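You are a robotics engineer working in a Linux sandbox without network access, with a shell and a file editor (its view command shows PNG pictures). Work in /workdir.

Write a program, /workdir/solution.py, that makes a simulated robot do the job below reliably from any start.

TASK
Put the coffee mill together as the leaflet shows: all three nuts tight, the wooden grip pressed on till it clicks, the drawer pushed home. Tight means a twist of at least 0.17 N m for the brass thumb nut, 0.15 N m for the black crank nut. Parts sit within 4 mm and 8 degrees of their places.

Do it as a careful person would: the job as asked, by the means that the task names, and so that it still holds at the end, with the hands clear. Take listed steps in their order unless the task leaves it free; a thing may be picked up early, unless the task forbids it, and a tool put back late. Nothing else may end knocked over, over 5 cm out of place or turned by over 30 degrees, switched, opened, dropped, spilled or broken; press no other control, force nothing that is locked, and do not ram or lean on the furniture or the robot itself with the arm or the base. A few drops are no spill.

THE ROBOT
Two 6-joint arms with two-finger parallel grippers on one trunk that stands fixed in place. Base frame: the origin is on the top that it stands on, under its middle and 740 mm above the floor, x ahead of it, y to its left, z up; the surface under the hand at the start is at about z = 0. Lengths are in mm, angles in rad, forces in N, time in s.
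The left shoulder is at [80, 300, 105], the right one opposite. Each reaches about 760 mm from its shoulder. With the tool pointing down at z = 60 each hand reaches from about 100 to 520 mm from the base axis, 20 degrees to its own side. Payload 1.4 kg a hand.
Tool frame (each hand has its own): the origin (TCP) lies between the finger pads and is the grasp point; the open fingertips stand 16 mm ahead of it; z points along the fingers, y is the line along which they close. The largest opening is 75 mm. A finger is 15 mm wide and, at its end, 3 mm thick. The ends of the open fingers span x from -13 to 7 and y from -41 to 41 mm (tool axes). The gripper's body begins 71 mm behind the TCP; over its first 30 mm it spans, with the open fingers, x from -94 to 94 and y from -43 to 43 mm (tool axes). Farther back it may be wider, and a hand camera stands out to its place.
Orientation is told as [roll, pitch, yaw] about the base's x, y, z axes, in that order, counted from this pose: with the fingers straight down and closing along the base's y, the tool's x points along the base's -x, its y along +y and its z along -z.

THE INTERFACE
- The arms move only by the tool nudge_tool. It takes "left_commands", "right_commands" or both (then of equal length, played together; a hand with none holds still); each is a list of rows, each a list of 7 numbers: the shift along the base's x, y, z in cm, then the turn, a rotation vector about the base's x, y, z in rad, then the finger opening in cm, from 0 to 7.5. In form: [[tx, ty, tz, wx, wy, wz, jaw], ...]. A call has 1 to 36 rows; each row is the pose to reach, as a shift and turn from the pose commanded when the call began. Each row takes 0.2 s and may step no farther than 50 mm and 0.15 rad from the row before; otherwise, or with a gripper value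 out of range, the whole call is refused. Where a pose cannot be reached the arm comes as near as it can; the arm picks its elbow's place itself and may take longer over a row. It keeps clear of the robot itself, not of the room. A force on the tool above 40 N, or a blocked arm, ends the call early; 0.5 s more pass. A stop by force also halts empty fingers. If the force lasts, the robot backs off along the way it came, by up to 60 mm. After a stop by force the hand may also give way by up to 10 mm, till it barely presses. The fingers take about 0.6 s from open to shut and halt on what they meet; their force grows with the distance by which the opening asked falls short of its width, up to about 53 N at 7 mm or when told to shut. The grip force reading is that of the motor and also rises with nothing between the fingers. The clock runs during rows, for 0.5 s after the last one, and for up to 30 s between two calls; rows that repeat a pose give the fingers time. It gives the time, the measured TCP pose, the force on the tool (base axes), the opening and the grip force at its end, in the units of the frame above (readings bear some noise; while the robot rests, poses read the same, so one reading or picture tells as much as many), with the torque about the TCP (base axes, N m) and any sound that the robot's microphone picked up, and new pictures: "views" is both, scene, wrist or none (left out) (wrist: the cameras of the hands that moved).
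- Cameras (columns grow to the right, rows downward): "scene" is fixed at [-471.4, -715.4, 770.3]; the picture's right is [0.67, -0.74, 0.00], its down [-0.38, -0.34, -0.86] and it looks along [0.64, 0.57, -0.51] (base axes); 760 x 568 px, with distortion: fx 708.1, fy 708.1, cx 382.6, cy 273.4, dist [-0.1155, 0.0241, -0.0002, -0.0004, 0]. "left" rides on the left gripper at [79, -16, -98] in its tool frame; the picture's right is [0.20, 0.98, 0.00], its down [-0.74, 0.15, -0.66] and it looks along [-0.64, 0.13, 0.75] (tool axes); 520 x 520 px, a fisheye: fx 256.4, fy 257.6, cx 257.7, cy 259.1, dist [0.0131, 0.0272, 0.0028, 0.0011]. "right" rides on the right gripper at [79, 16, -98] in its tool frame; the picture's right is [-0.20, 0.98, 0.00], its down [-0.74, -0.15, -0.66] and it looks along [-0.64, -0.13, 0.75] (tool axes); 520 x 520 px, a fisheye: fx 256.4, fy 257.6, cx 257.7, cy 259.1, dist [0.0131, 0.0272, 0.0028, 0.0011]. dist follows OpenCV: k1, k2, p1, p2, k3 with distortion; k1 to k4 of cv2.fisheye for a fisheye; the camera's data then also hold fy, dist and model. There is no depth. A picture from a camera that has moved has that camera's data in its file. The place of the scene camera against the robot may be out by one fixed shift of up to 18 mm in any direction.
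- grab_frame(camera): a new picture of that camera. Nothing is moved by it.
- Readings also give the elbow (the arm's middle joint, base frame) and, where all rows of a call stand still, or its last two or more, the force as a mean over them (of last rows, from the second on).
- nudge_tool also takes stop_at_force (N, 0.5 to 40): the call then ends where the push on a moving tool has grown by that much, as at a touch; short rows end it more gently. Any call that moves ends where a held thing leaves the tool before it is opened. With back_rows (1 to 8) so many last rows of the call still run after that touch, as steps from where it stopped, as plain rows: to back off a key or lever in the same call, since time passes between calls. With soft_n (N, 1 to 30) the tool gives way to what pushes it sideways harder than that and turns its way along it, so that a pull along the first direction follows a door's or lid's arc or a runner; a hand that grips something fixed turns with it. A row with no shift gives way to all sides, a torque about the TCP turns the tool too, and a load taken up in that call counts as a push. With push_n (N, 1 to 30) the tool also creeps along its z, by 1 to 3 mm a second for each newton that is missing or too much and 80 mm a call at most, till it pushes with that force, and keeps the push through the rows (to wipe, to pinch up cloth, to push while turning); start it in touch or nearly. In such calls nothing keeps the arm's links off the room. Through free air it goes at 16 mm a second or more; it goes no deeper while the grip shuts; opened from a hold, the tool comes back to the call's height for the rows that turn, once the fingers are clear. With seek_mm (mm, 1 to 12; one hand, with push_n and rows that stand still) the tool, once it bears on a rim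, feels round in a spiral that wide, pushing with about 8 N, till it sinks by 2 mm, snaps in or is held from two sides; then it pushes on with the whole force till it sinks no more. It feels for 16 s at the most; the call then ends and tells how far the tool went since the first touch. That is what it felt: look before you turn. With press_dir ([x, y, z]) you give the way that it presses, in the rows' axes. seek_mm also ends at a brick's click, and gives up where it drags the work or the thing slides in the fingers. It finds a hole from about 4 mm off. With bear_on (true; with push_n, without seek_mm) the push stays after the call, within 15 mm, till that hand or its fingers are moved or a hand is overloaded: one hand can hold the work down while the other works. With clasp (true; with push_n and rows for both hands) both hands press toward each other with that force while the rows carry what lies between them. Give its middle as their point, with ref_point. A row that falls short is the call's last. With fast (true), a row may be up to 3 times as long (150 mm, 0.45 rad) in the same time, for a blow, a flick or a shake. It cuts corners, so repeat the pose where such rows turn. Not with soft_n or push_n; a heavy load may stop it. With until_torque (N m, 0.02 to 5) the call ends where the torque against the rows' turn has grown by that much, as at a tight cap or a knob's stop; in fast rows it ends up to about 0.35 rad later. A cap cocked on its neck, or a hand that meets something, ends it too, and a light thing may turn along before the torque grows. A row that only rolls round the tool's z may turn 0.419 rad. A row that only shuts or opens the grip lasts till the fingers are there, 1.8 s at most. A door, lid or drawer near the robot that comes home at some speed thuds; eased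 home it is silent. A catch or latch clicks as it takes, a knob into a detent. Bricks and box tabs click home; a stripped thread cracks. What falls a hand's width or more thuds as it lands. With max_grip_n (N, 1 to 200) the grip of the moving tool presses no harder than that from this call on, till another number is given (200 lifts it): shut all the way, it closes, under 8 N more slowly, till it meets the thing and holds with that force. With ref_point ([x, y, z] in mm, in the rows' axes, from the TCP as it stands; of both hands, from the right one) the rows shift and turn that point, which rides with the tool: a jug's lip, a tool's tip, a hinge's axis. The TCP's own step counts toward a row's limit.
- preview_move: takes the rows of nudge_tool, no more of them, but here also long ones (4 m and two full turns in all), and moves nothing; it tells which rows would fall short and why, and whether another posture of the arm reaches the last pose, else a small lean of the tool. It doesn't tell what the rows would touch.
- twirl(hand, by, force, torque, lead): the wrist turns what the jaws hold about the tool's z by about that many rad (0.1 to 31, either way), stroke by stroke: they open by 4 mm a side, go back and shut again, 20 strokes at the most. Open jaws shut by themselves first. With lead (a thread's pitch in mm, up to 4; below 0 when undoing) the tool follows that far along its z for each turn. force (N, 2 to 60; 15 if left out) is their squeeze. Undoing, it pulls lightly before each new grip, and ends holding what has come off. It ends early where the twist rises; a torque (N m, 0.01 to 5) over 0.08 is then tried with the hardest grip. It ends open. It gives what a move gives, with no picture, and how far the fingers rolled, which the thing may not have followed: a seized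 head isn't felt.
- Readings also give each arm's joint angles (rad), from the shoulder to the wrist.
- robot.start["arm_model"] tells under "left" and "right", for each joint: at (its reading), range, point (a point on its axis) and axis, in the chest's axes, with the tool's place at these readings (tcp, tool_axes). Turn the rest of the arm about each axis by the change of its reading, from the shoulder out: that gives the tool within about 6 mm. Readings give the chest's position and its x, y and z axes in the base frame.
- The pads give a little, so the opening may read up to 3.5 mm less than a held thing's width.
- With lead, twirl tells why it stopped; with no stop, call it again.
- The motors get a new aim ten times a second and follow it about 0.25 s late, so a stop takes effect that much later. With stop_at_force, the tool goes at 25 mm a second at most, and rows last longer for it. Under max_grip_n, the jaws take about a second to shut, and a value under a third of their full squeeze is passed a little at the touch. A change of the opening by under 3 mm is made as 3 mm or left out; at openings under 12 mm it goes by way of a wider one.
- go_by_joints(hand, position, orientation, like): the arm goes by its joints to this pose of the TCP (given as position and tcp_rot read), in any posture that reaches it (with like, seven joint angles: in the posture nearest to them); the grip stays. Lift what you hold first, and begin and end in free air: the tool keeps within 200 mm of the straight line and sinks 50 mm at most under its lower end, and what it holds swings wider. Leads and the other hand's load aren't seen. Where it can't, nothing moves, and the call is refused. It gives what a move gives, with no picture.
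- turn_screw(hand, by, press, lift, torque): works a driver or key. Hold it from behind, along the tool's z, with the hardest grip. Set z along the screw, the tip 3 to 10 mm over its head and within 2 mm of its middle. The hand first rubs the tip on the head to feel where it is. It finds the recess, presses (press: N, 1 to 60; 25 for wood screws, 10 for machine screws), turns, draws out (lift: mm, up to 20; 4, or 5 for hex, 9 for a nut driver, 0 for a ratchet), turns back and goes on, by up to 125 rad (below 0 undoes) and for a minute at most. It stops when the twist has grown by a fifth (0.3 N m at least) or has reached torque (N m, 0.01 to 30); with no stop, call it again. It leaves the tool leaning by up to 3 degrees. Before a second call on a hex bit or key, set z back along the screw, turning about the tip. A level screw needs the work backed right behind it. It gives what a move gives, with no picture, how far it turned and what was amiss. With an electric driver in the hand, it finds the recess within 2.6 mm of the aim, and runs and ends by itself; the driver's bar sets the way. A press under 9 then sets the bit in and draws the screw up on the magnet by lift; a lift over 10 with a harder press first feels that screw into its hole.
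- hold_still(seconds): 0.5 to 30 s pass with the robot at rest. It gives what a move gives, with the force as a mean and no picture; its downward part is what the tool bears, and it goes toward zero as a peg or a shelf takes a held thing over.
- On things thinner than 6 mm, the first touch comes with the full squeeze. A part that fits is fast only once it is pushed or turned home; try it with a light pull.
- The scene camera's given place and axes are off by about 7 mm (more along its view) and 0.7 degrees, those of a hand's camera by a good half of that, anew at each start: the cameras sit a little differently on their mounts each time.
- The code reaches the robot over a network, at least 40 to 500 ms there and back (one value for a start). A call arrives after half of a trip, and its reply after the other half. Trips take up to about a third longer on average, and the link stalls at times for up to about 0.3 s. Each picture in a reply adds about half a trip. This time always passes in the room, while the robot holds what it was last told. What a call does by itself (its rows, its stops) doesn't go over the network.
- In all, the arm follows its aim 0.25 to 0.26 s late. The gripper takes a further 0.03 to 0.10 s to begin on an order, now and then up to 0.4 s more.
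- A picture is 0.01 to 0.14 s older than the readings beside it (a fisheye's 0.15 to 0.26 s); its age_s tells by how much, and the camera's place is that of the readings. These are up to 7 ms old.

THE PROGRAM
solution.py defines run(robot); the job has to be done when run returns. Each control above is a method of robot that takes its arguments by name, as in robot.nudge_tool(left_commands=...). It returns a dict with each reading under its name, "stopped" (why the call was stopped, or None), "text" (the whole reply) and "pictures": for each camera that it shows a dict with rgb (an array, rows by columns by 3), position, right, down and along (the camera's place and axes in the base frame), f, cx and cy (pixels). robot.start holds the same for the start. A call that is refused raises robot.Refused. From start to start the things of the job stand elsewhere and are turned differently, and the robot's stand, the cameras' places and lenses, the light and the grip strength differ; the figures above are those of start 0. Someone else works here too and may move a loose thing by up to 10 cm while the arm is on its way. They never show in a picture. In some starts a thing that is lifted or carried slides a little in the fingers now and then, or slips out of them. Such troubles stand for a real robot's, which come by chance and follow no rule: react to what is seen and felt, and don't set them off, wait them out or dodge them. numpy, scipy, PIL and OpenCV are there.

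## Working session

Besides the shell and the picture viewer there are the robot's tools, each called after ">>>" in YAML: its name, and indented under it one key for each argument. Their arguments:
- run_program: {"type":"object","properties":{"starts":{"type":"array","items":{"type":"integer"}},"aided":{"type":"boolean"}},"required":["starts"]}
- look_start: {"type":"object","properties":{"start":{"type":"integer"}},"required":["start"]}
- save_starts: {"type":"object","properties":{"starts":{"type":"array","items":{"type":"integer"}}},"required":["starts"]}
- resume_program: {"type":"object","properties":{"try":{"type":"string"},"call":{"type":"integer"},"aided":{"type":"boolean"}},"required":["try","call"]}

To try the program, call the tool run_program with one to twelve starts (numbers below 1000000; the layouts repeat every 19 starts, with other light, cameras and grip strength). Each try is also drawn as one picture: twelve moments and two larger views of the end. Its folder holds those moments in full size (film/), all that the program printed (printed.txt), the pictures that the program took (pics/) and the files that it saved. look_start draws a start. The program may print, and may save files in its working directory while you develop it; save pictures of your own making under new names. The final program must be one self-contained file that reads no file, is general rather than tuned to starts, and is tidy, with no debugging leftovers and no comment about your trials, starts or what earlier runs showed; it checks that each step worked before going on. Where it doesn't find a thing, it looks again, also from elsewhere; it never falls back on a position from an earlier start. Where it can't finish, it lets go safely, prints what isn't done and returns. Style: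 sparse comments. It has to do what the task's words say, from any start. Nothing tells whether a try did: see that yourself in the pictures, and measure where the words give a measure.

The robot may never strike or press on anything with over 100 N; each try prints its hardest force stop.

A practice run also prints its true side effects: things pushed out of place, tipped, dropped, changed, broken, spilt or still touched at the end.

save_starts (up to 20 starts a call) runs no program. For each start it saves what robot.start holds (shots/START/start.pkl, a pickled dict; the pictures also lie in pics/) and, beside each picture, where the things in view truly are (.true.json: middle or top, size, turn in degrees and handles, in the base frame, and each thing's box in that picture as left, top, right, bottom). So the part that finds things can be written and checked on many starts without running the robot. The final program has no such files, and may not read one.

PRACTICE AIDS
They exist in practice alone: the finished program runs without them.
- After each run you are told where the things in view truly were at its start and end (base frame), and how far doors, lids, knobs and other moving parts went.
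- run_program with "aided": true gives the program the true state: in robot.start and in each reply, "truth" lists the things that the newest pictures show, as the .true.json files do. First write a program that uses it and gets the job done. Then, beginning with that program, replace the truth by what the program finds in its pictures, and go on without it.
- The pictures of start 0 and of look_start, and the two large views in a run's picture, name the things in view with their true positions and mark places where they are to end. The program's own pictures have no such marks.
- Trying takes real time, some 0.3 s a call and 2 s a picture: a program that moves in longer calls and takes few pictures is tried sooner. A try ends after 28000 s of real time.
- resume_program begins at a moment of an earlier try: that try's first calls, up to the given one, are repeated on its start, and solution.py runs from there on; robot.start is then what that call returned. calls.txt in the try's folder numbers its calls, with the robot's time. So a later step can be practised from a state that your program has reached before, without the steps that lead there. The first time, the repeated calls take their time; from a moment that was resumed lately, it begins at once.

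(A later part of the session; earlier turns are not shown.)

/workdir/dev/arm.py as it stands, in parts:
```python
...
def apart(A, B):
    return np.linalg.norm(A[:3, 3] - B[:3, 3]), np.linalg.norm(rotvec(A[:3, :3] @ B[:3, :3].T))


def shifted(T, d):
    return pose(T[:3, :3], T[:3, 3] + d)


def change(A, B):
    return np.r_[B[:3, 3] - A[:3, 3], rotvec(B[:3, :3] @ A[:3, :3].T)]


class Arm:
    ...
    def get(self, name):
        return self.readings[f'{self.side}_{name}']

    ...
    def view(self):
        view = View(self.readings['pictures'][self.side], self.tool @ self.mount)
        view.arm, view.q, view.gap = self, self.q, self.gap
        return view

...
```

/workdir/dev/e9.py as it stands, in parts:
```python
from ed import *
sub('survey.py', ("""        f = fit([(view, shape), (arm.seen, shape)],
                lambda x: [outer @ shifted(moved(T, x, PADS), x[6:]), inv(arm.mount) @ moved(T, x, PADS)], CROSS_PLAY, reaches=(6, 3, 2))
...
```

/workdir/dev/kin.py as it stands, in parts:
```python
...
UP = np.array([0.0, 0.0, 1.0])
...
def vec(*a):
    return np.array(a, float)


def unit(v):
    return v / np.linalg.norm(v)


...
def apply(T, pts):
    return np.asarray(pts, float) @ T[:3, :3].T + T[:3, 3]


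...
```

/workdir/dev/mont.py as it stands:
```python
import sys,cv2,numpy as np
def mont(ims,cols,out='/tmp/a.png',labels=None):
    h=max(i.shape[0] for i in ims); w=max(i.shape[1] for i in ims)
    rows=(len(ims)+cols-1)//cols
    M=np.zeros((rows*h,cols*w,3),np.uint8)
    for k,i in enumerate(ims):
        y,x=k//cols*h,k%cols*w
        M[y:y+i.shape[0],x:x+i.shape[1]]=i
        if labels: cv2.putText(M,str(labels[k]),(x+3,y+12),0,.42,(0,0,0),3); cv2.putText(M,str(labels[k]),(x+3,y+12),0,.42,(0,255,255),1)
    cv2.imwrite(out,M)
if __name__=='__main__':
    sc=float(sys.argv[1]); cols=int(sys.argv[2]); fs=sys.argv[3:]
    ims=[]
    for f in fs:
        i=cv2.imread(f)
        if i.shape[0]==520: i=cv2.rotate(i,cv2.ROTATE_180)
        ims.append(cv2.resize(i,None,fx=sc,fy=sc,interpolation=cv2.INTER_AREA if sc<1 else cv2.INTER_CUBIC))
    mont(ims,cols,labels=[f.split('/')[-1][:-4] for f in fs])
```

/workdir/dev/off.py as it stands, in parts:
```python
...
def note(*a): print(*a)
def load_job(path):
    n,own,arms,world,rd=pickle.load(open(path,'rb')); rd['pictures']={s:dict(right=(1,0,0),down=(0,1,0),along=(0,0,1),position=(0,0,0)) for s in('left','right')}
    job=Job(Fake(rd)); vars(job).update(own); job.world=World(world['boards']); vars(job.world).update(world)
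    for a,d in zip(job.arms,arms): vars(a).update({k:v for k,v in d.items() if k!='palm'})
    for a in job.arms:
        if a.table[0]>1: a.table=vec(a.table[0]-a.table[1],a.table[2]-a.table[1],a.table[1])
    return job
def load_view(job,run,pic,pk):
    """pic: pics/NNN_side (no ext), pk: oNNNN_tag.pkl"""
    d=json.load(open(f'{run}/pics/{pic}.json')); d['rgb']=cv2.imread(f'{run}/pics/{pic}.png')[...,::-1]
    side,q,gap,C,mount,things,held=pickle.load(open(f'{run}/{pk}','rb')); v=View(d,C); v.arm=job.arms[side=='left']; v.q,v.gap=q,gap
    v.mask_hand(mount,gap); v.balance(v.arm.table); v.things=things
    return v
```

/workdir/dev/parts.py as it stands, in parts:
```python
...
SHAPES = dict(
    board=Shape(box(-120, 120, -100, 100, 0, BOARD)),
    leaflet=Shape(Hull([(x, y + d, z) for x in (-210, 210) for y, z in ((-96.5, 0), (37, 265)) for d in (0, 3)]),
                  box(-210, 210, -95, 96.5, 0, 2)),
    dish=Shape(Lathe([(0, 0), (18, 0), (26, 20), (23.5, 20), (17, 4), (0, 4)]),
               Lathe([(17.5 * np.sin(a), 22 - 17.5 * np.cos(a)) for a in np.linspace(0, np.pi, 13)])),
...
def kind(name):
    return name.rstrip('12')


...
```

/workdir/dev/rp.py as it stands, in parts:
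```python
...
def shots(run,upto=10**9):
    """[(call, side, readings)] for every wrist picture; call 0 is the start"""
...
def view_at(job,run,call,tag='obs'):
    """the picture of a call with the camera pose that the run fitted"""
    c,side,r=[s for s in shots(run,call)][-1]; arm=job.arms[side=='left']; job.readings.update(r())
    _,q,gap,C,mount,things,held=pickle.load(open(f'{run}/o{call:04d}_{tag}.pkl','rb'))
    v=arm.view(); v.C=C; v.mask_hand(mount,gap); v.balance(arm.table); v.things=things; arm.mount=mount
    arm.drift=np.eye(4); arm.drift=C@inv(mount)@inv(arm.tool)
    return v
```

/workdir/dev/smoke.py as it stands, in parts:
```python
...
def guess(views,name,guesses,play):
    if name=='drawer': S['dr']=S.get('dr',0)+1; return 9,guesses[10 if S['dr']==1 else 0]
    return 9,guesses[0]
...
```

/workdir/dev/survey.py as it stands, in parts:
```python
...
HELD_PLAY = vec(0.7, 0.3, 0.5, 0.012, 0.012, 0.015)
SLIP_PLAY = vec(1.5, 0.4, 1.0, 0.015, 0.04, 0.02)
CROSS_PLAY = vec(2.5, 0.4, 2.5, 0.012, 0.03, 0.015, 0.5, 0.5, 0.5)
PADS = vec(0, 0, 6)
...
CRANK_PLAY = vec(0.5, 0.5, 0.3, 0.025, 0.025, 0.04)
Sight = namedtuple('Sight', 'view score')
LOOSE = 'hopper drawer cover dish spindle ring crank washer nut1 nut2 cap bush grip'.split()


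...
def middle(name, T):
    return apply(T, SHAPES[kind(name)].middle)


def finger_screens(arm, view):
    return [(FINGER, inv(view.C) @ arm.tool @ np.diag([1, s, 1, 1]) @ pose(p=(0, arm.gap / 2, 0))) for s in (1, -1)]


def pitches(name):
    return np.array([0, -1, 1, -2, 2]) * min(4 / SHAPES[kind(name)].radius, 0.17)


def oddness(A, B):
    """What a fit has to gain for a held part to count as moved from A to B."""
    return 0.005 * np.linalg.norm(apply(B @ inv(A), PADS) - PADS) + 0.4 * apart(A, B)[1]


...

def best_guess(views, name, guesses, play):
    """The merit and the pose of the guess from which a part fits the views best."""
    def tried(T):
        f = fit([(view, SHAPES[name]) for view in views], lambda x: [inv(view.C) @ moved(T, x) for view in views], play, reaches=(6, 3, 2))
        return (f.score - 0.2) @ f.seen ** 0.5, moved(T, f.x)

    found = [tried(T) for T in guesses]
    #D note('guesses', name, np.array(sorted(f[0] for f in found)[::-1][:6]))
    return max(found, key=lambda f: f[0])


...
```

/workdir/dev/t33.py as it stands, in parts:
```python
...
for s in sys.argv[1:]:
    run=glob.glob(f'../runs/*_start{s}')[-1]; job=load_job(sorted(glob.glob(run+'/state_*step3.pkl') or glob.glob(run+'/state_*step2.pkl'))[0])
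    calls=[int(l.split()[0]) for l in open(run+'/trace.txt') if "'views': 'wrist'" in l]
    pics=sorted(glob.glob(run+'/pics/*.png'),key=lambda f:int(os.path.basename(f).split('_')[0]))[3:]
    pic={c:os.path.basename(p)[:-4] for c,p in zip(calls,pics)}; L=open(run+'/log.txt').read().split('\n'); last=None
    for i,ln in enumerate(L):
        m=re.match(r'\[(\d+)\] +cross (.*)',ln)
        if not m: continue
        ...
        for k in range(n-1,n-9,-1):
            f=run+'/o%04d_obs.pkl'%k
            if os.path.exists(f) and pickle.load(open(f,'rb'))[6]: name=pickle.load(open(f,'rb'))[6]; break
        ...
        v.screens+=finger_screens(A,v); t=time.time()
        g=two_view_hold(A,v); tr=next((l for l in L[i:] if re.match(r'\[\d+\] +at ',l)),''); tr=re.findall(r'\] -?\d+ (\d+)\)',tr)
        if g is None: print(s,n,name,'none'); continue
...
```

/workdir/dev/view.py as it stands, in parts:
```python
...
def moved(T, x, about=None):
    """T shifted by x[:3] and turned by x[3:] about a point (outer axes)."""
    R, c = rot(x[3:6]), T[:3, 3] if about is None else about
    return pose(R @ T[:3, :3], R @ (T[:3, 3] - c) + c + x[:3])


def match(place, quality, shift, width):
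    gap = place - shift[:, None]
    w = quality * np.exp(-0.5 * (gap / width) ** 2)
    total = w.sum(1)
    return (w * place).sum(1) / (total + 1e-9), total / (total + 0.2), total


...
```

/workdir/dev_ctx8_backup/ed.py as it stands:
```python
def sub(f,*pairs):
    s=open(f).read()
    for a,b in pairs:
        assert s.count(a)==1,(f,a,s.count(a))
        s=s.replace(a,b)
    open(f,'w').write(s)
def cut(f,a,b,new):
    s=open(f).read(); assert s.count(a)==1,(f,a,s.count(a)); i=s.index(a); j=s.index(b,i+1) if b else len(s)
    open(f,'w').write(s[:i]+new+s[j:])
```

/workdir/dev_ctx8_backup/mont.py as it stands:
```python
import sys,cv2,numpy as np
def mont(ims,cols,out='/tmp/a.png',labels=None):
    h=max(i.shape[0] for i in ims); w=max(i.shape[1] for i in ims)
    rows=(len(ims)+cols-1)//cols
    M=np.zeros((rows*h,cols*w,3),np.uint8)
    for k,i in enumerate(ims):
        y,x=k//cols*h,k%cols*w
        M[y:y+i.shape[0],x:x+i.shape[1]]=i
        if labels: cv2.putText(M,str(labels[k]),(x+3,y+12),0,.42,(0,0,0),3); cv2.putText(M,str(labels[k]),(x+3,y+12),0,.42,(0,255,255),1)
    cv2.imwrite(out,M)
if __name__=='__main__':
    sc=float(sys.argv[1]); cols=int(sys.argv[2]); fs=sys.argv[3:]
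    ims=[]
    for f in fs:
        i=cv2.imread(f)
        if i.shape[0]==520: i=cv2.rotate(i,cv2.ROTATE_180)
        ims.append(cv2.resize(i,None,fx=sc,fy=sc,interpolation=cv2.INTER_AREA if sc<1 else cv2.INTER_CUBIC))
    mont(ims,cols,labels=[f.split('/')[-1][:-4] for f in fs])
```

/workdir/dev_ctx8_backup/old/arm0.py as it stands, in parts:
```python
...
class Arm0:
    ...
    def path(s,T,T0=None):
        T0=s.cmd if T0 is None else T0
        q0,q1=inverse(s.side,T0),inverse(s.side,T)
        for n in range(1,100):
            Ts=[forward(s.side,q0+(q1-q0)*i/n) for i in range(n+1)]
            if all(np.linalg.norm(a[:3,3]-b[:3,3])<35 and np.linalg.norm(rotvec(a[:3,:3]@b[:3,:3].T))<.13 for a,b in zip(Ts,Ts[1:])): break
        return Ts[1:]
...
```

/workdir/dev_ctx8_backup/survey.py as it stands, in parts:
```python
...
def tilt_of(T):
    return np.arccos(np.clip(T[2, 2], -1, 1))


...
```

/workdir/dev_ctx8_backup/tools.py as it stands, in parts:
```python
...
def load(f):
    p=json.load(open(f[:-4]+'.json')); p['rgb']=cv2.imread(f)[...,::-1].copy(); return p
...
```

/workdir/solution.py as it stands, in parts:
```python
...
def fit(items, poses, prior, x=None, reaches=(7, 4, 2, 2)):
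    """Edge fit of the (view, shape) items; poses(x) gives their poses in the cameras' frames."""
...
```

```bash
cd /workdir/dev; cat off.py; cat > t40.py <<'E'
"""slide landscape for a held part: t40 RUN call.."""
from rp import *
run=glob.glob('../runs/'+sys.argv[1])[0]
job=load_job(sorted(glob.glob(run+'/state_*step2.pkl'))[0])
for call in map(int,sys.argv[2:]):
    v=view_at(job,run,call); arm=v.arm; name=pickle.load(open(f'{run}/o{call:04d}_obs.pkl','rb'))[6]
    tool=v.C@inv(arm.mount); part=inv(tool)@v.things[name]; shape=SHAPES[kind(name)]
    down=-tool[2,:3]; print(call,name,'down',down)
    for dz in range(-6,28,3):
        row=[]
        for dx in range(-9,13,3):
            T=moved(part,vec(dx,0,dz,0,0,0),PADS)
            f=fit([(v,shape)],lambda x:[inv(arm.mount)@moved(T,x,PADS)],SLIP_PLAY,reaches=(5,3,2)); row.append('%3d'%(f.score[0]*100))
        print('%3d'%dz,*row)
E
./py t40.py 042_start79 47 49 51
```

```text
import json,pickle,glob,sys,os,time
D=os.path.dirname(os.path.abspath(__file__))
MODULES=[m for m in open(D+'/modules.txt').read().split() if os.path.exists(f'{D}/{m}.py')]
for _m in MODULES: exec(compile(open(f"{D}/{_m}.py").read().replace("#D self.rgb","self.rgb").replace("#D note(","note(" if os.environ.get("NOTE") else "#D note("),f'{D}/{_m}.py','exec'))
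from mont import mont
np.set_printoptions(precision=2,suppress=True,linewidth=170)
cv2.setNumThreads(1)
LOGS={int(f.split('start')[1].split('/')[0])%19:f for f in glob.glob(D+'/../runs/00[789]_start*/log.pkl')}
KIND={'coffee mill body':'body','ring burr':'ring','burr spindle':'spindle','copper hopper':'hopper','spindle bush':'bush','hopper cover':'cover','mill crank':'crank','brass washer':'washer','grounds drawer':'drawer','brass thumb nut':'nut','black crank nut':'cap','wooden crank grip':'grip','burr board':'burr board','crank board':'crank board','coffee mill leaflet':'leaflet','small ball dish':'dish'}
class Fake:
    Refused=ValueError
    def __init__(s,start): s.start=start
def truths(replies):
    out={}
    for r in replies:
        for t in r.get('truth',[]):
            if t['name'] in KIND and not any(np.hypot(*(np.array(u['centre'])-t['centre'])[:2])<8 for u in out.get(KIND[t['name']],[])): out.setdefault(KIND[t['name']],[]).append(t)
    return out
def draw(view,objs,centre=None,half=None,size=520,gamma=1):
    C=view.C; Ts=[(s,inv(C)@T) for s,T in objs]
    if centre is None: c=vec(view.rgb.shape[1]/2,view.rgb.shape[0]/2); hp=c[0]
    else:
        c=view.lens.project(apply(inv(C),centre)); hp=half*view.lens.f[0]/np.linalg.norm(centre-C[:3,3])
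    k=-size/2/hp
    A=np.array([[k,0,size/2-k*c[0]],[0,k,size/2-k*c[1]]])
    im=cv2.warpAffine((255*np.clip(view.rgb[...,::-1]/255,0,1)**gamma).astype(np.uint8),A,(size,size),flags=cv2.INTER_CUBIC)
    w=2 if abs(k)>2.5 else 1
    for s,T in Ts:
        l=view.outline(s,T,Ts)
        for (u,v),kd in zip(l.uv@A[:,:2].T+A[:,2],l.kind):
            if 0<=u<size-1 and 0<=v<size-1: im[int(v):int(v)+w,int(u):int(u)+w]=(255,0,255) if kd==2 else (255,255,0)
    return im
def tidy(name,T):
    return T if LOOKS[kind(name)][2] else pose(rz(np.arctan2(T[1, 2], T[0, 2])) @ ry(tilt_of(T)), T[:3, 3])
def note(*a): print(*a)
def load_job(path):
    n,own,arms,world,rd=pickle.load(open(path,'rb')); rd['pictures']={s:dict(right=(1,0,0),down=(0,1,0),along=(0,0,1),position=(0,0,0)) for s in('left','right')}
    job=Job(Fake(rd)); vars(job).update(own); job.world=World(world['boards']); vars(job.world).update(world)
    for a,d in zip(job.arms,arms): vars(a).update({k:v for k,v in d.items() if k!='palm'})
    for a in job.arms:
        if a.table[0]>1: a.table=vec(a.table[0]-a.table[1],a.table[2]-a.table[1],a.table[1])
    return job
def load_view(job,run,pic,pk):
    """pic: pics/NNN_side (no ext), pk: oNNNN_tag.pkl"""
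    d=json.load(open(f'{run}/pics/{pic}.json')); d['rgb']=cv2.imread(f'{run}/pics/{pic}.png')[...,::-1]
    side,q,gap,C,mount,things,held=pickle.load(open(f'{run}/{pk}','rb')); v=View(d,C); v.arm=job.arms[side=='left']; v.q,v.gap=q,gap
    v.mask_hand(mount,gap); v.balance(v.arm.table); v.things=things
    return v
47 spindle down [0.34 0.   0.94]
 -6  12  16  19  16  19  18  18  21
 -3  16  19  19  19  20  20  20  25
  0  20  20  18  20  21  21  21  22
  3  17  19  21  21  22  21  24  23
  6  17  21  22  22  21  19  26  31
  9  20  23  22  18  18  22  36  35
 12  18  21  16  16  17  32  38  37
 15  18  10   9  18  29  34  40  41
 18  11  10  10  23  36  37  35  36
 21  10   9  17  30  35  36  32  33
 24  10   8  14  30  29  30  31  19
 27  12  13  20  28  27  27  29  20
49 spindle down [ 0.36 -0.01  0.93]
 -6  11  17  18  20  24  22  27  20
 -3  15  20  19  23  29  27  25  27
  0  18  18  23  27  30  28  28  26
  3  16  20  27  29  30  27  27  27
  6  16  24  29  29  27  25  31  27
  9  17  25  26  26  24  27  33  34
 12  18  25  22  25  27  30  37  28
 15  18  16  22  27  31  30  31  27
 18  13  14  18  28  33  33  32  24
 21  11  15  23  25  33  33  24  21
 24  14  14  20  20  31  30  21  21
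 27  18  18  23  23  22  26  19  21
51 spindle down [ 0.38 -0.01  0.93]
 -6  19  13  20  21  24  26  26  21
 -3  20  18  19  23  27  27  27  28
  0  18  16  21  26  30  30  28  30
  3  17  14  26  29  31  28  27  25
  6  14  23  30  30  28  27  29  29
  9  16  27  29  27  30  28  34  33
 12  18  22  24  24  28  36  35  34
 15  13  13  24  24  32  26  36  36
 18  13  14  21  31  29  27  26  25
 21   9  15  22  28  28  26  25  23
 24  12  12  19  27  27  23  25  22
 27  14  14  26  27  30  20  21  19
```

```bash
cd /workdir/dev; python mont.py 0.75 3 ../runs/042_start79/o0045_obs_spindle.png ../runs/042_start79/o0047_obs_spindle.png ../runs/042_start79/o0048_obs_spindle.png ../runs/042_start79/o0049_obs_spindle.png ../runs/042_start79/o0051_obs_spindle.png ../runs/042_start79/o0056_obs_spindle.png; OBS=1 ./lg 042_start79 220 44 51
```

```text
[45] gripped spindle 8.80 9.80 [-0.42 0.09 -0.45][ 0. 0.1 -0.3]
[45] obs [ 0.65 2.03 -0.46][-0.2 0.1 0.4] mill [ 0.21 -0.27 -0. ] (spindle [ 0.47 -0.26 -0.21][-0.2 -0.3 0.7]) bod:67 spi:38 boa:50 cup:49
[45] in hand [ 2.69 -0.1 -0.29][-0. 0.6 -0.4] 0.29
[47] slipped 0.16 0.23 [14. -0. 9.51][ 0.3 6.5 -0.3]
[47] obs [ 0.28 0.74 -2.39][-0.1 0. 0.1] mill [-0.62 -1.66 -0.01] spindle [0.44 0.01 0.27][-1.9 0.3 1.2] 0.28 rin:34 bod:53 spi:17
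[47] at mill 0.53
[48] watch right [-105.32 -187.67 -0.68] [ 0.56 -0.51 -0.65]
[48] obs [ 1.06 -4.02 -0.18][ 0. 0.1 -0. ] mill [-0. 0. -0.] (spindle [-0.48 1.17 -3.48][0.1 0.7 0. ]) rin:50 bod:61 spi:20
[48] cross 0.18 [2.89 0.36 3.27][-0.1 0.9 0.2] 1.27
[49] obs [ 0.52 -0.46 -1.42][-0.4 -0.2 -0. ] mill [-1.17 1.04 0. ] spindle [ 0.19 -0.13 0.31][-1.8 0.1 1.1] 0.32 rin:39 bod:53 spi:24
[49] at [ 2.85 -0.86 16.62] 2.53 [0.50 -1.60 2.60] [([268 71 118] [62 173] -173 1)]
[50] peck 9 [0. 0.] [ 4.43 -3.5 16.3 ] STOP
[51] slipped 0.20 0.26 [13.16 1.05 -0.2 ][-0.7 8.5 0.7]
[51] obs [ 0.21 -0.17 -1.2 ][-0.3 -0.4 0. ] mill [-0.48 0.37 -0. ] spindle [ 0.55 -0.07 0.26][-1.8 0.4 1.1] 0.21 rin:33 bod:54 spi:22
[51] at [ 4.37 -2.99 16.45] 2.82 [-2.40 2.70 0.20] [([268 70 118] [62 173] -173 2)]
[51] HELD UP
```

View /tmp/a.png

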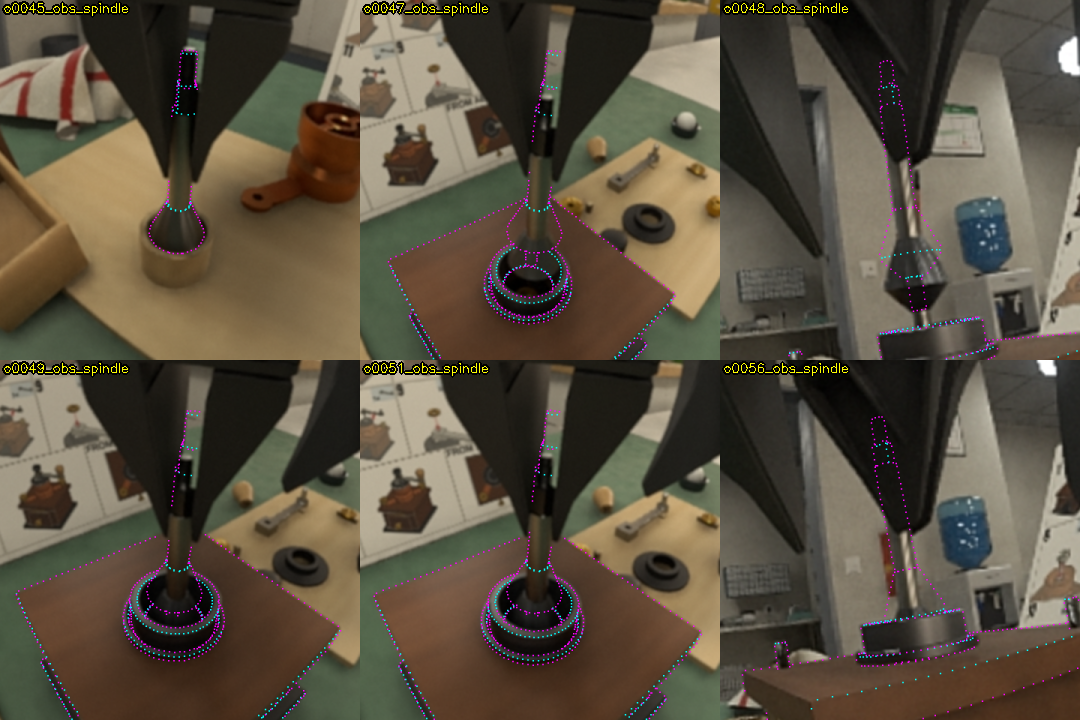

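```bash
cd /workdir/dev; cat > e14.py <<'E'
from ed import *
cut('survey.py',"def oddness(","def best_guess(",'''def long_slides(arm):
    reach = min(0.6 * SHAPES[kind(arm.held)].radius + 4, 28)
    return [np.r_[way * far, 0, 0, 0] for way in (-arm.tool[2, :3], UP) for far in np.arange(6, reach, 3)]


def oddness(A, B):
    """What a fit has to gain for a held part to count as moved from A to B."""
    angle = apart(A, B)[1]
    return 0.004 * np.linalg.norm(apply(B @ inv(A), PADS) - PADS) + 0.2 * angle + 0.1 * (1 - np.exp(-(angle / 0.07) ** 2))


def slipped(arm, view):
    """The hold that the hand took, or another one if a slide in the fingers fits the picture clearly better."""
    shape, down, part = SHAPES[kind(arm.held)], -arm.tool[2, :3], inv(arm.anchor)

    def tried(start, play=SLIP_PLAY):
        T = moved(part, start, PADS)
        f = fit([(view, shape)], lambda x: [inv(arm.mount) @ moved(T, x, PADS)], play, reaches=(5, 3, 2))
        T = moved(T, f.x, PADS)
        return Guess(f.score[0] - oddness(part, T), f.score, T)

    kept = tried(np.zeros(6), HELD_PLAY)
    starts = [np.r_[slide * down, 0, turn, 0] for slide in (0, 4, -4, 8) for turn in pitches(arm.held)]
    best = best_of(map(tried, starts + long_slides(arm) * int(kept.score[0] < 0.36)))
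    #D note('slipped', kept.merit, best.merit, best.score, change(part, best.pose))
    return inv(best.pose) if best.merit > kept.merit + 0.07 and best.score[0] > 0.31 else arm.anchor


def two_view_hold(arm, view):
    """The hold that best fits both the hand's own last picture and one from the side; None if that shows too little."""
    shape, part, outer = SHAPES[kind(arm.held)], inv(arm.grasp), inv(view.C) @ arm.tool
    ray = unit(apply(part, shape.middle) - arm.mount[:3, 3])

    def tried(start, slid=False):
        def poses(x):
            U = moved(T, x, PADS)
            return [outer @ shifted(U, np.cross(ray, x[6:])), inv(arm.mount) @ U]

        T = moved(part, start, PADS)
        f = fit([(view, shape), (arm.seen, shape)], poses, CROSS_PLAY, reaches=(6, 3, 2))
        U = moved(T, f.x, PADS)
        depth = ray @ (apply(U, shape.middle) - apply(T if slid else part, shape.middle))
        return Guess(f.score @ [1, 0.6] - oddness(part, U) - 0.003 * depth ** 2, f.score * (f.seen > 20), U)

    best = best_of(tried(np.r_[ray * by, 0, turn, 0]) for by in (0, -3.5, 3.5) for turn in pitches(arm.held))
    if best.score.max() < 0.36:
        best = best_of([best, *(tried(start, True) for start in long_slides(arm))])
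    #D note('   cross', best.score, change(part, best.pose), change(part, best.pose)[:3] @ ray)
    return inv(best.pose) if best.score[0] > 0.3 else None


''')
sub('survey.py',
("Sight = namedtuple('Sight', 'view score')\n","Sight = namedtuple('Sight', 'view score')\nGuess = namedtuple('Guess', 'merit score pose')\n"),
("def pitches(name):","def best_of(guesses):\n    return max(guesses, key=lambda guess: guess[0])\n\n\ndef pitches(name):"),
("    return max(found, key=lambda f: f[0])\n","    return best_of(found)\n"))
E
python e14.py
cat > t41.py <<'E'
"""all two-view holds of runs, replayed"""
from rp import *
import off
for s in sys.argv[1:]:
    run=glob.glob(f'../runs/*_start{s}')[-1]; job=load_job(sorted(glob.glob(run+'/state_*step2.pkl'))[0])
    S={c:r for c,side,r in shots(run)}; L=open(run+'/log.txt').read().split('\n'); cnt={}
    for i,ln in enumerate(L):
        m=re.match(r'\[(\d+)\] +cross (.*)',ln)
        if not m: continue
        n=int(m[1])
        for k in range(n-1,n-9,-1):
            f=run+'/o%04d_obs.pkl'%k
            if os.path.exists(f) and pickle.load(open(f,'rb'))[6]: name=pickle.load(open(f,'rb'))[6]; break
        else: continue
        cnt[name]=cnt.get(name,0)+1
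        if cnt[name]>3: continue
        ld=lambda c:load_view(job,run,os.path.basename(S[c].a[0])[:-5],'o%04d_obs.pkl'%c)
        own,v=ld(k),ld(n); T=own.things[name]
        class A: held=name; mount=pickle.load(open(f,'rb'))[4]; tool=own.C@inv(mount); grasp=inv(T)@tool; anchor=grasp; seen=own; gap=own.gap
        for w in (own,v): w.screens=[(SHAPES[x],inv(w.C)@w.things[x]) for x in ('body','hopper') if x in w.things and x!=name]
        v.screens+=finger_screens(A,v); t=time.time(); out=[]; off.note=lambda *a:out.append(a)
        g0=slipped(A,own); g=two_view_hold(A,v); tr=next((l for l in L[i:] if re.match(r'\[\d+\] +at ',l)),''); tr=re.findall(r'\] -?\d+ (\d+)\)',tr)
        U=A.tool@inv(g) if g is not None else T; ray=unit(middle(name,T)-own.C[:3,3]); d=middle(name,U)-middle(name,T)
        print(s,n,name,'SLIP %s'%change(inv(A.grasp),inv(g0))[:3].round(0) if g0 is not A.anchor else '',out[-1][1],'none' if g is None else 'tilt %.0f>%.0f'%(np.degrees(tilt_of(T)),np.degrees(tilt_of(U))),*tr[-1:],'d %.1f ray %.1f'%(np.linalg.norm(d),d@ray),'| old',m[2].split()[0],m[2].split()[-1])
E
NOTE=1 ./py t41.py 79 78 86
```

```text
79 32 ring  [0.5  0.55] tilt 1>2 d 1.2 ray 1.2 | old 0.50 1.15
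79 48 spindle SLIP [ 9. -1. 17.] [0.43 0.33] tilt 2>2 d 18.6 ray 10.1 | old 0.18 1.27
79 56 spindle  [0.29 0.41] none d 0.0 ray 0.0 | old 0.24 2.83
79 63 spindle  [0.33 0.3 ] tilt 3>3 d 21.7 ray 14.6 | old 0.21 3.70
78 33 ring  [0.57 0.49] tilt 1>1 d 1.3 ray 1.3 | old 0.56 1.28
78 49 spindle  [0.5  0.44] tilt 3>2 d 3.6 ray 3.5 | old 0.51 3.91
78 70 hopper  [0.49 0.58] tilt 2>2 d 0.5 ray 0.4 | old 0.52 0.42
78 93 nut1  [0.23 0.53] none d 0.0 ray 0.0 | old 0.30 2.53
78 98 nut1  [0.38 0.52] tilt 0>0 d 1.7 ray 1.7 | old 0.38 1.67
78 189 nut2  [0.35 0.39] tilt 0>0 d 1.4 ray 1.4 | old 0.35 1.08
78 193 nut2  [0.32 0.41] tilt 0>0 d 0.3 ray -0.3 | old 0.32 -0.27
78 280 bush  [0.38 0.6 ] tilt 1>1 d 1.2 ray -1.2 | old 0.38 -0.95
78 305 cover  [0.45 0.66] tilt 0>0 d 0.2 ray -0.2 | old 0.44 -0.17
78 357 crank  [0.45 0.59] tilt 1>1 d 1.6 ray 1.6 | old 0.45 1.23
78 377 washer  [0.45 0.57] tilt 2>0 d 7.9 ray 7.9 | old 0.52 9.96
86 30 ring  [0.55 0.62] tilt 1>1 d 1.2 ray 1.2 | old 0.58 0.77
86 37 ring  [0.43 0.61] tilt 1>1 d 0.7 ray -0.7 | old 0.43 -0.74
86 52 spindle  [0.56 0.41] tilt 1>1 d 0.6 ray 0.6 | old 0.56 1.52
86 74 hopper  [0.39 0.58] tilt 2>1 d 0.2 ray 0.2 | old 0.43 0.30
86 82 hopper  [0.56 0.54] tilt 0>0 d 0.3 ray -0.3 | old 0.56 -0.09
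86 89 hopper  [0.56 0.54] tilt 0>0 d 0.1 ray -0.1 | old 0.55 0.04
86 159 nut1  [0.28 0.43] none d 0.0 ray 0.0 | old 0.34 5.40
86 162 nut1  [0.36 0.49] tilt 1>1 d 1.8 ray -1.8 | old 0.36 -1.86
86 308 nut2  [0.1  0.64] none d 0.0 ray 0.0 | old 0.11 2.97
86 312 nut2  [0.1  0.52] none d 0.0 ray 0.0 | old 0.14 3.05
86 316 nut2  [0.09 0.54] none d 0.0 ray 0.0 | old 0.13 3.13
86 420 bush  [0.37 0.67] tilt 1>1 d 1.3 ray -1.3 | old 0.37 -1.65
86 445 cover  [0.41 0.66] tilt 1>1 d 0.1 ray 0.1 | old 0.42 0.19
86 461 crank  [0.42 0.48] tilt 1>1 d 0.1 ray 0.1 | old 0.43 0.07
86 470 crank  [0.4  0.48] tilt 1>1 d 0.0 ray -0.0 | old 0.40 -0.06
86 489 washer  [0.18 0.67] none d 0.0 ray 0.0 | old 0.00 -2.99
86 499 washer  [0.   0.56] none d 0.0 ray 0.0 | old 0.00 -2.61
86 516 cap  [0.5 0.6] tilt 1>1 d 1.3 ray 1.3 | old 0.52 1.28
86 521 cap  [0.34 0.48] tilt 1>0 d 1.1 ray -1.1 | old 0.33 -1.26
86 525 cap  [0.32 0.47] tilt 0>0 d 0.1 ray 0.1 | old 0.31 -0.13
86 671 grip  [0.42 0.57] tilt 1>1 d 0.9 ray 0.9 | old 0.48 2.19
86 678 grip  [0.36 0.48] tilt 1>0 d 1.0 ray 0.9 | old 0.54 0.31
86 681 grip  [0.45 0.39] tilt 3>3 d 0.8 ray 0.8 | old 0.45 1.01
```

```bash
cd /workdir/dev; python mont.py 0.6 4 $(for r in 78 81 82 84 86; do ls ../runs/042_start$r/o*_obs_washer.png | while read f; do n=$(basename $f | cut -c2-5 | sed 's/^0*//'); grep -q "^\[$n\] *cross" ../runs/042_start$r/log.txt && echo $f; done | head -2; done)
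```

```text
(no output)
```

View /tmp/a.png

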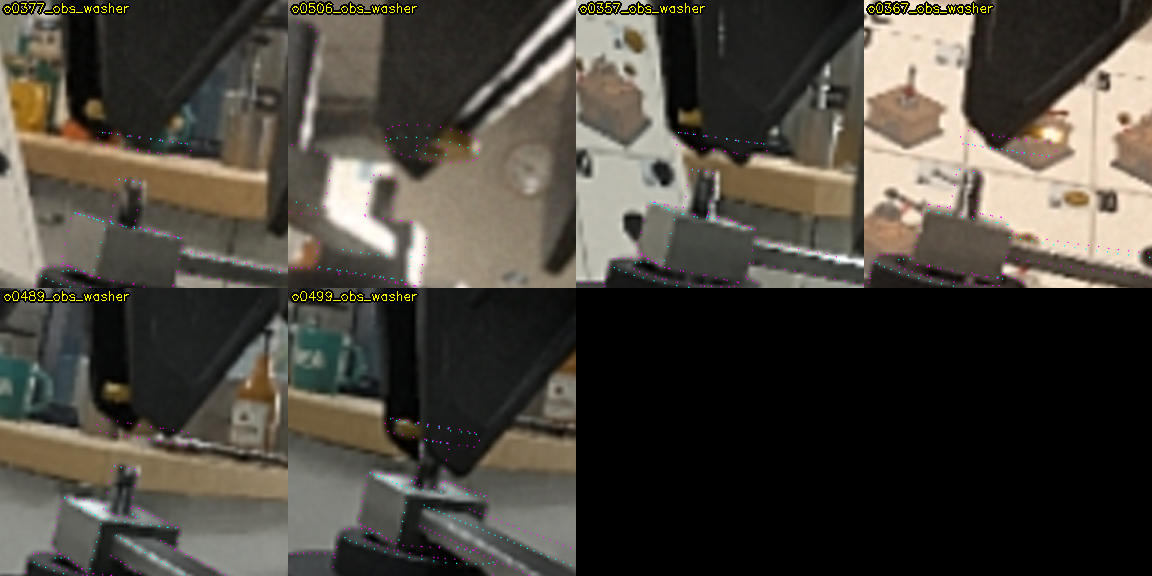

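```bash
cd /workdir/dev; grep -n "def hides" -A14 solids.py | head -60; grep -n "class Shape" -A25 solids.py; cat find.py
```

```text
125:    def hides(self, P, eye):
126-        """Which points are hidden from the eye by this shape (both in its frame)."""
127-        far = np.linalg.norm(eye - P, axis=1)
128-        ray = (eye - P) / far[:, None]
129-        ray[np.abs(ray) < 1e-6] = 1e-6
130-        a, b = (self.low - P) / ray, (self.high - P) / ray
131-        t0, t1 = np.maximum(np.minimum(a, b).max(1), 0.7), np.minimum(np.maximum(a, b).min(1), far)
132-        hidden, k = np.zeros(len(P), bool), np.flatnonzero(t1 > t0)
133-        if len(k):
134-            u = np.linspace(0, 1, int(min(14 + (t1 - t0).max() / 2, 60))) ** 1.5
135-            t = t0[k, None] + (t1 - t0)[k, None] * u
136-            hidden[k] = self.inside(P[k, None] + ray[k, None] * t[..., None]).any(1)
137-        return hidden
138-
139-    def all_edges(self, eye, step):
102:class Shape:
103-    def __init__(self, *solids):
104-        self.solids = solids
105-        self.corners = np.vstack([s.corners for s in solids])
106-        self.low, self.high = self.corners.min(0), self.corners.max(0)
107-        self.middle = (self.low + self.high) / 2
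108-        self.radius = np.linalg.norm(self.corners - self.middle, axis=1).max()
109-        self.bounds = [(s.corners.min(0) - 0.5, s.corners.max(0) + 0.5) for s in solids]
110-        self.steps = [round(np.linalg.norm(high - low) / 45, 1) for low, high in self.bounds]
111-        for s in solids:
112-            if isinstance(s, Hull):
113-                s.join(self)
114-
115-    def inside(self, P):
116-        flat = P.reshape(-1, 3)
117-        hit = np.zeros(len(flat), bool)
118-        for s, (low, high) in zip(self.solids, self.bounds):
119-            near = np.flatnonzero((flat[:, 2] > low[2]) & (flat[:, 2] < high[2]))
120-            near = near[((flat[near] > low) & (flat[near] < high)).all(1)]
121-            if len(near):
122-                hit[near] |= s.inside(flat[near])
123-        return hit.reshape(P.shape[:-1])
124-
125-    def hides(self, P, eye):
126-        """Which points are hidden from the eye by this shape (both in its frame)."""
127-        far = np.linalg.norm(eye - P, axis=1)
# Colour against the table's as (light, red, blue): the mean, then the lower triangle of its spread.
MATERIALS = dict(
    table=(-0.06, 0.00, 0.00, 0.25, 0.000, 0.030, 0.003, 0.010, 0.020),
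    board=(0.27, 0.325, -0.08, 0.19, -0.014, 0.020, 0.024, -0.014, 0.025),
    beech=(-0.27, 0.44, -0.22, 0.30, -0.037, 0.036, 0.058, -0.058, 0.056),
    maple=(0.09, 0.41, -0.23, 0.20, -0.014, 0.020, 0.035, -0.020, 0.028),
    walnut=(-0.50, 0.53, -0.11, 0.27, -0.021, 0.040, 0.062, -0.047, 0.041),
    copper=(-0.85, 0.82, -0.58, 0.46, -0.153, 0.093, 0.141, -0.059, 0.139),
    brass=(-0.13, 0.43, -0.74, 0.36, -0.075, 0.041, 0.230, -0.115, 0.114),
    black=(-0.80, 0.22, 0.15, 0.28, -0.005, 0.028, 0.012, -0.017, 0.032),
    steel=(-0.30, 0.26, 0.04, 0.33, -0.028, 0.045, 0.061, -0.070, 0.039),
    white=(0.36, 0.22, 0.12, 0.29, -0.011, 0.024, 0.020, -0.015, 0.024))

# Materials, the tilts at which it can rest, and its symmetry about z (degrees).
LOOKS = dict(
    body=(['walnut'], [0], 90), leaflet=(['white'], [0], 360), dish=(['black', 'white'], [0], 0),
    hopper=(['copper'], [0], 180), drawer=(['beech', 'maple', 'walnut'], [0], 360), cover=(['black'], [0, 180], 0),
    spindle=(['steel', 'black', 'white'], [0], 0), ring=(['steel', 'black', 'white'], [0, 180, 22], 0), crank=(['steel', 'white'], [0], 360),
    nut=(['brass'], [0, 180, 90, 54], 0), washer=(['brass'], [0], 0), cap=(['black'], [0, 180, 96, 60], 0),
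    bush=(['white'], [0, 180, 90, 63], 0), grip=(['maple'], [0, 78, 54], 0))

Found = namedtuple('Found', 'pose merit edge colour')


def material_map(view, names):
    if view.materials is None:
        c = np.float32(view.colour).transpose(2, 0, 1)
        odds = []
        for light, red, blue, a, b, d, e, f, g in MATERIALS.values():
            u = (c[2] - light) / a
            v = (c[0] - red - b * u) / d
            w = (c[1] - blue - e * u - f * v) / g
            odds.append(np.float32(1 / (a * d * g)) / (1 + (u * u + v * v + w * w) / 5) ** 4)
        view.materials = dict(zip(MATERIALS, np.uint8(odds * (250 / (sum(odds) + 0.5)) + 0.5)))
    return sum(view.materials[name] for name in names)


def share(views, names, P):
    """How much of these materials the views see at the points; what the mill hides is left out."""
    total, weight = np.zeros((2, *P.shape[:-1]))
    for view in views:
        L = apply(inv(view.C), P)
        uv, far = view.lens.project(L), np.linalg.norm(L, axis=-1)
        w = view.sees(uv, far) * (200 / far) ** 3
        total += w * sample(material_map(view, names), uv) / 250
        weight += w if 'walnut' in names else w * (1 - 0.8 * sample(material_map(view, ['walnut']), uv) / 250)
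    return total / (weight + 0.02)


@lru_cache(None)
def probes(name):
    """Points within the thing, and points just beside it."""
    shape = SHAPES[name]
    gap = 3 + shape.radius / 20
    P = np.random.default_rng(1).uniform(shape.low - 2 * gap, np.minimum(shape.high, [300, 300, 110]) + 2 * gap, (60000, 3))
    off = np.min([Obstacles([item]).distances(P)[0] for item in BULK[name]], 0)
    within = shape.inside(P) & (P[:, 2] < 110)
    return P[within][:90], P[(off > gap) & (off < 2 * gap)][:130]


def rests(name):
    """The ways it can lie on a level top, its middle above the origin."""
    shape, (_, tilts, period) = SHAPES[name], LOOKS[name]
    for tilt in tilts:
        span = period if tilt in (0, 180) else 360
        for yaw in np.arange(0, max(span, 1), np.clip(420 / shape.radius, 4, 24)):
            R = rz(np.radians(yaw)) @ ry(np.radians(tilt))
            yield (tilt, yaw // 90), pose(R, [*-(R @ shape.middle)[:2], -(shape.corners @ R[2]).min()])


def best_views(views, point, count):
    near = [(np.linalg.norm(point - v.C[:3, 3]), k) for k, v in enumerate(views)]
    return [views[k] for far, k in sorted(near) if views[k].sees(views[k].pixels(point), far - 10)
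            and not any(shape.hides(apply(inv(views[k].C @ U), [point]), inv(U)[:3, 3])[0] for shape, U in views[k].screens)][:count]


def refine(name, T, views, prior, reaches=(5, 3, 2)):
    shape = SHAPES[name]
    about, inward = apply(T, shape.middle), [inv(view.C) for view in views]
    f = fit([(view, shape) for view in views], lambda x: [Ci @ moved(T, x, about) for Ci in inward], prior, reaches=reaches)
    T = moved(T, f.x, about)
    within, beside = (apply(T, P) for P in probes(name))
    colour = share(views, LOOKS[name][0], within).mean() - 0.5 * share(views, LOOKS[name][0], beside).mean()
    edge = (f.score * f.seen).sum() / (f.seen.sum() + 10)
    odd = np.sum((f.x / prior)[2:5] ** 2)
    return Found(T, (edge - 0.2) * np.sqrt(f.seen.sum()) * np.sqrt(max(colour, 0.01)) * np.exp(-odd / 60), edge, colour)


def columns(low, high, step):
    return np.stack(np.meshgrid(np.arange(low[0], high[0], step), np.arange(low[1], high[1], step), [0.0], indexing='ij'), -1)[:, :, 0]


def hot_spots(name, views, world, low, high, count):
    """Places where the thing's colour fills its footprint but not the surroundings."""
    radius, (within, beside) = SHAPES[name].radius, probes(name)
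    cell = max(radius / 14, 4)
    grid = columns(low, high, cell)
    grid[..., 2] = world.support(grid) + within[:, 2].mean()
    colour, heat = share(views, LOOKS[name][0], grid).astype(np.float32), 0
    bins = (np.arange(-int(radius / cell) - 4, int(radius / cell) + 6) - 0.5) * cell
    for _, T in rests(name):
        inner, outer = (np.histogram2d(*apply(T, P)[:, :2].T, bins)[0] for P in (within, beside))
        outer *= inner == 0
        kernel = cv2.GaussianBlur(inner / inner.sum() - outer / outer.sum(), (3, 3), 0.5)
        heat = np.maximum(heat, cv2.filter2D(colour, -1, kernel, borderType=cv2.BORDER_REPLICATE))
    taken = world.taken(name)
    heat *= np.array([taken.distances(row).min(0) for row in grid]) > within[:, :2].std(0).min()
    heat *= (grid[..., 2] < TOP) | ('walnut' not in LOOKS[name][0])
    spots, least = [], 0.2 * heat.max()
    while len(spots) < count and heat.max() > least:
        spots.append(grid.reshape(-1, 3)[heat.argmax()])
        heat[np.linalg.norm((grid - spots[-1])[..., :2], axis=2) < 0.8 * radius] = 0
    return spots


def guesses_at(name, views, world, centre):
    """Resting poses near a spot, rated by colour: the best of each tilt and heading."""
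    shape, (within, beside) = SHAPES[name], probes(name)
    cell = float(np.clip(shape.radius / 14, 2.5, 10))
    play = int(shape.radius * 0.3 / cell + 3)
    half, rise = play + int((1.1 * shape.radius + 7) / cell + 1), max(cell, 4)
    floor = columns(centre - half * cell, centre + (half + 0.5) * cell, cell)
    base = TOP * (world.support(centre) == TOP)
    heights = np.arange(0, min(shape.high[2], 110) + 30, rise)
    volume = share(views, LOOKS[name][0], floor[:, :, None] + (base + heights[:, None]) * UP)
    at = np.argwhere(np.ones((2 * play + 1,) * 2)) + half - play
    ground, best = world.support(floor[at[:, 0], at[:, 1]]), {}
    for group, T in rests(name):
        score = 0
        for P, sign in ((apply(T, within), 1), (apply(T, beside), -0.8)):
            P = P[P[:, 2] > 0]
            i = np.clip(at[:, None] + np.rint(P[:, :2] / cell).astype(int), 0, 2 * half)
            k = np.clip(np.rint((ground[:, None] - base + P[:, 2]) / rise).astype(int), 0, len(heights) - 1)
            score = score + sign * volume[i[..., 0], i[..., 1], k].mean(1)
        k = score.argmax()
        if score[k] > best.get(group, (-1,))[0]:
            best[group] = score[k], shifted(T, floor[tuple(at[k])] + ground[k] * UP)
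    return sorted(best.values(), key=lambda guess: -guess[0] - 0.25 * (abs(guess[1][2, 2]) > 0.99))


def search(name, views, world, low, high, hints=(), spots=10):
    """The poses between two corners on the table at which the thing may lie, best first."""
    shape, found = SHAPES[name], []

    def tried(T, near):
        if not near:
            return 0
        close = np.linalg.norm(near[0].C[:3, 3] - T[:3, 3]) < 14 * shape.radius
        reaches = (13, 9, 6, 4, 2) if close and shape.radius > 20 else (9, 6, 4, 2) if close else (6, 4, 2)
        f = refine(name, T, near[:5], world.leeway(name, T), reaches)
        if np.mean(world.taken(name).distances(apply(f.pose, probes(name)[0])).min(0) < -1) > 0.15:
            return 0
        found.append(f)
        return f.edge

    for T in hints:
        tried(T, best_views(views, apply(T, shape.middle), 5))
    for centre in hot_spots(name, views, world, low, high, spots):
        near = best_views(views, centre, 8)
        guesses = guesses_at(name, near, world, centre) if near else []
        best = 0
        for k, (score, T) in enumerate(guesses[:16]):
            if score > 0.1 and (k < 4 or best > 0.25):
                best = max(best, tried(T, near))
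        if best > 0.5:
            break
    best = max(found, key=lambda f: f.merit, default=None)
    if best and best.edge < 0.55 and world.leeway(name, best.pose)[3] > 0.1:
        centre = apply(best.pose, shape.middle)
        for way in np.arange(6) * np.pi / 3:
            tried(moved(best.pose, np.r_[UP, 0.12 * rz(way)[:, 0]], centre), best_views(views, centre, 5))
    return sorted(found, key=lambda f: -f.merit)


def find_leaflet(views, world):
    """It stands beyond the boards, where the table's colour gives way to its white."""
    mid, cell = (world.boards[0][:3, 3] + world.boards[1][:3, 3]) / 2, 6.0
    grid = columns(mid + [60, -420, 0], mid + [420, 420, 0], cell)
    votes = (0.5 - share(views, ['table', 'board'], grid)).astype(np.float32)
    around, best = columns([-40 * cell] * 2, [40.5 * cell] * 2, cell), []
    for yaw in np.arange(-2.3, -0.8, 0.04):
        x, y, _ = np.moveaxis(around @ rz(yaw), -1, 0)
        under, about = (np.abs(x) < 210) & (np.abs(y - 20) < 20), (np.abs(x) < 240) & (np.abs(y) < 40)
        score = cv2.filter2D(votes, -1, (2.0 * under - about).astype(np.float32) / about.sum(), borderType=cv2.BORDER_CONSTANT)
        best.append((score.max(), *grid.reshape(-1, 3)[score.argmax(), :2], yaw))
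    score, *place = max(best)
    T = flat(*place) @ pose(p=(0, 96.5, 0))
    return refine('leaflet', T, best_views(views, apply(T, (0, -96, 20)), 10), vec(8, 8, 0.5, 0.003, 0.003, 0.04), (8, 5, 3))


def face_studs(T, views):
    """Of the mill's two ways to stand square, the one whose studs the views show."""
    def rating(U):
        f = fit([(view, SHAPES['body']) for view in views], lambda x: [inv(view.C) @ moved(U, x) for view in views],
                [1, 1, 0.5, 0.003, 0.003, 0.01], reaches=(3, 2))
        return (f.score - 0.3) @ f.seen

    return max((T, T @ pose(rz(np.pi / 2))), key=rating)


def facing(T, eye):
    return unit(apply(inv(T), eye) - [0, -57, 22])[1] * -1


def shows_opening(T, view):
    """Whether the mill's side at -y has the drawer's opening; None if the view cannot tell."""
    middle, sides = ([(x, -57.2, z) for x in xs for z in (15, 19, 23)] for xs in ((-14, -7, 0, 7, 14), (-48, -40, 40, 48)))
    uv = [view.pixels(apply(T, P)) for P in (middle, sides)]
    if facing(T, view.C[:3, 3]) < 0.3 or not all(view.sees(a).all() for a in uv):
        return None
    inner, outer = (np.median(sample(np.float32(view.colour[..., 0]), a)) for a in uv)
    #D note('opening', inner, outer)
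    return None if outer < 0.3 or 0.06 < outer - inner < 0.13 else bool(outer - inner > 0.1)
```

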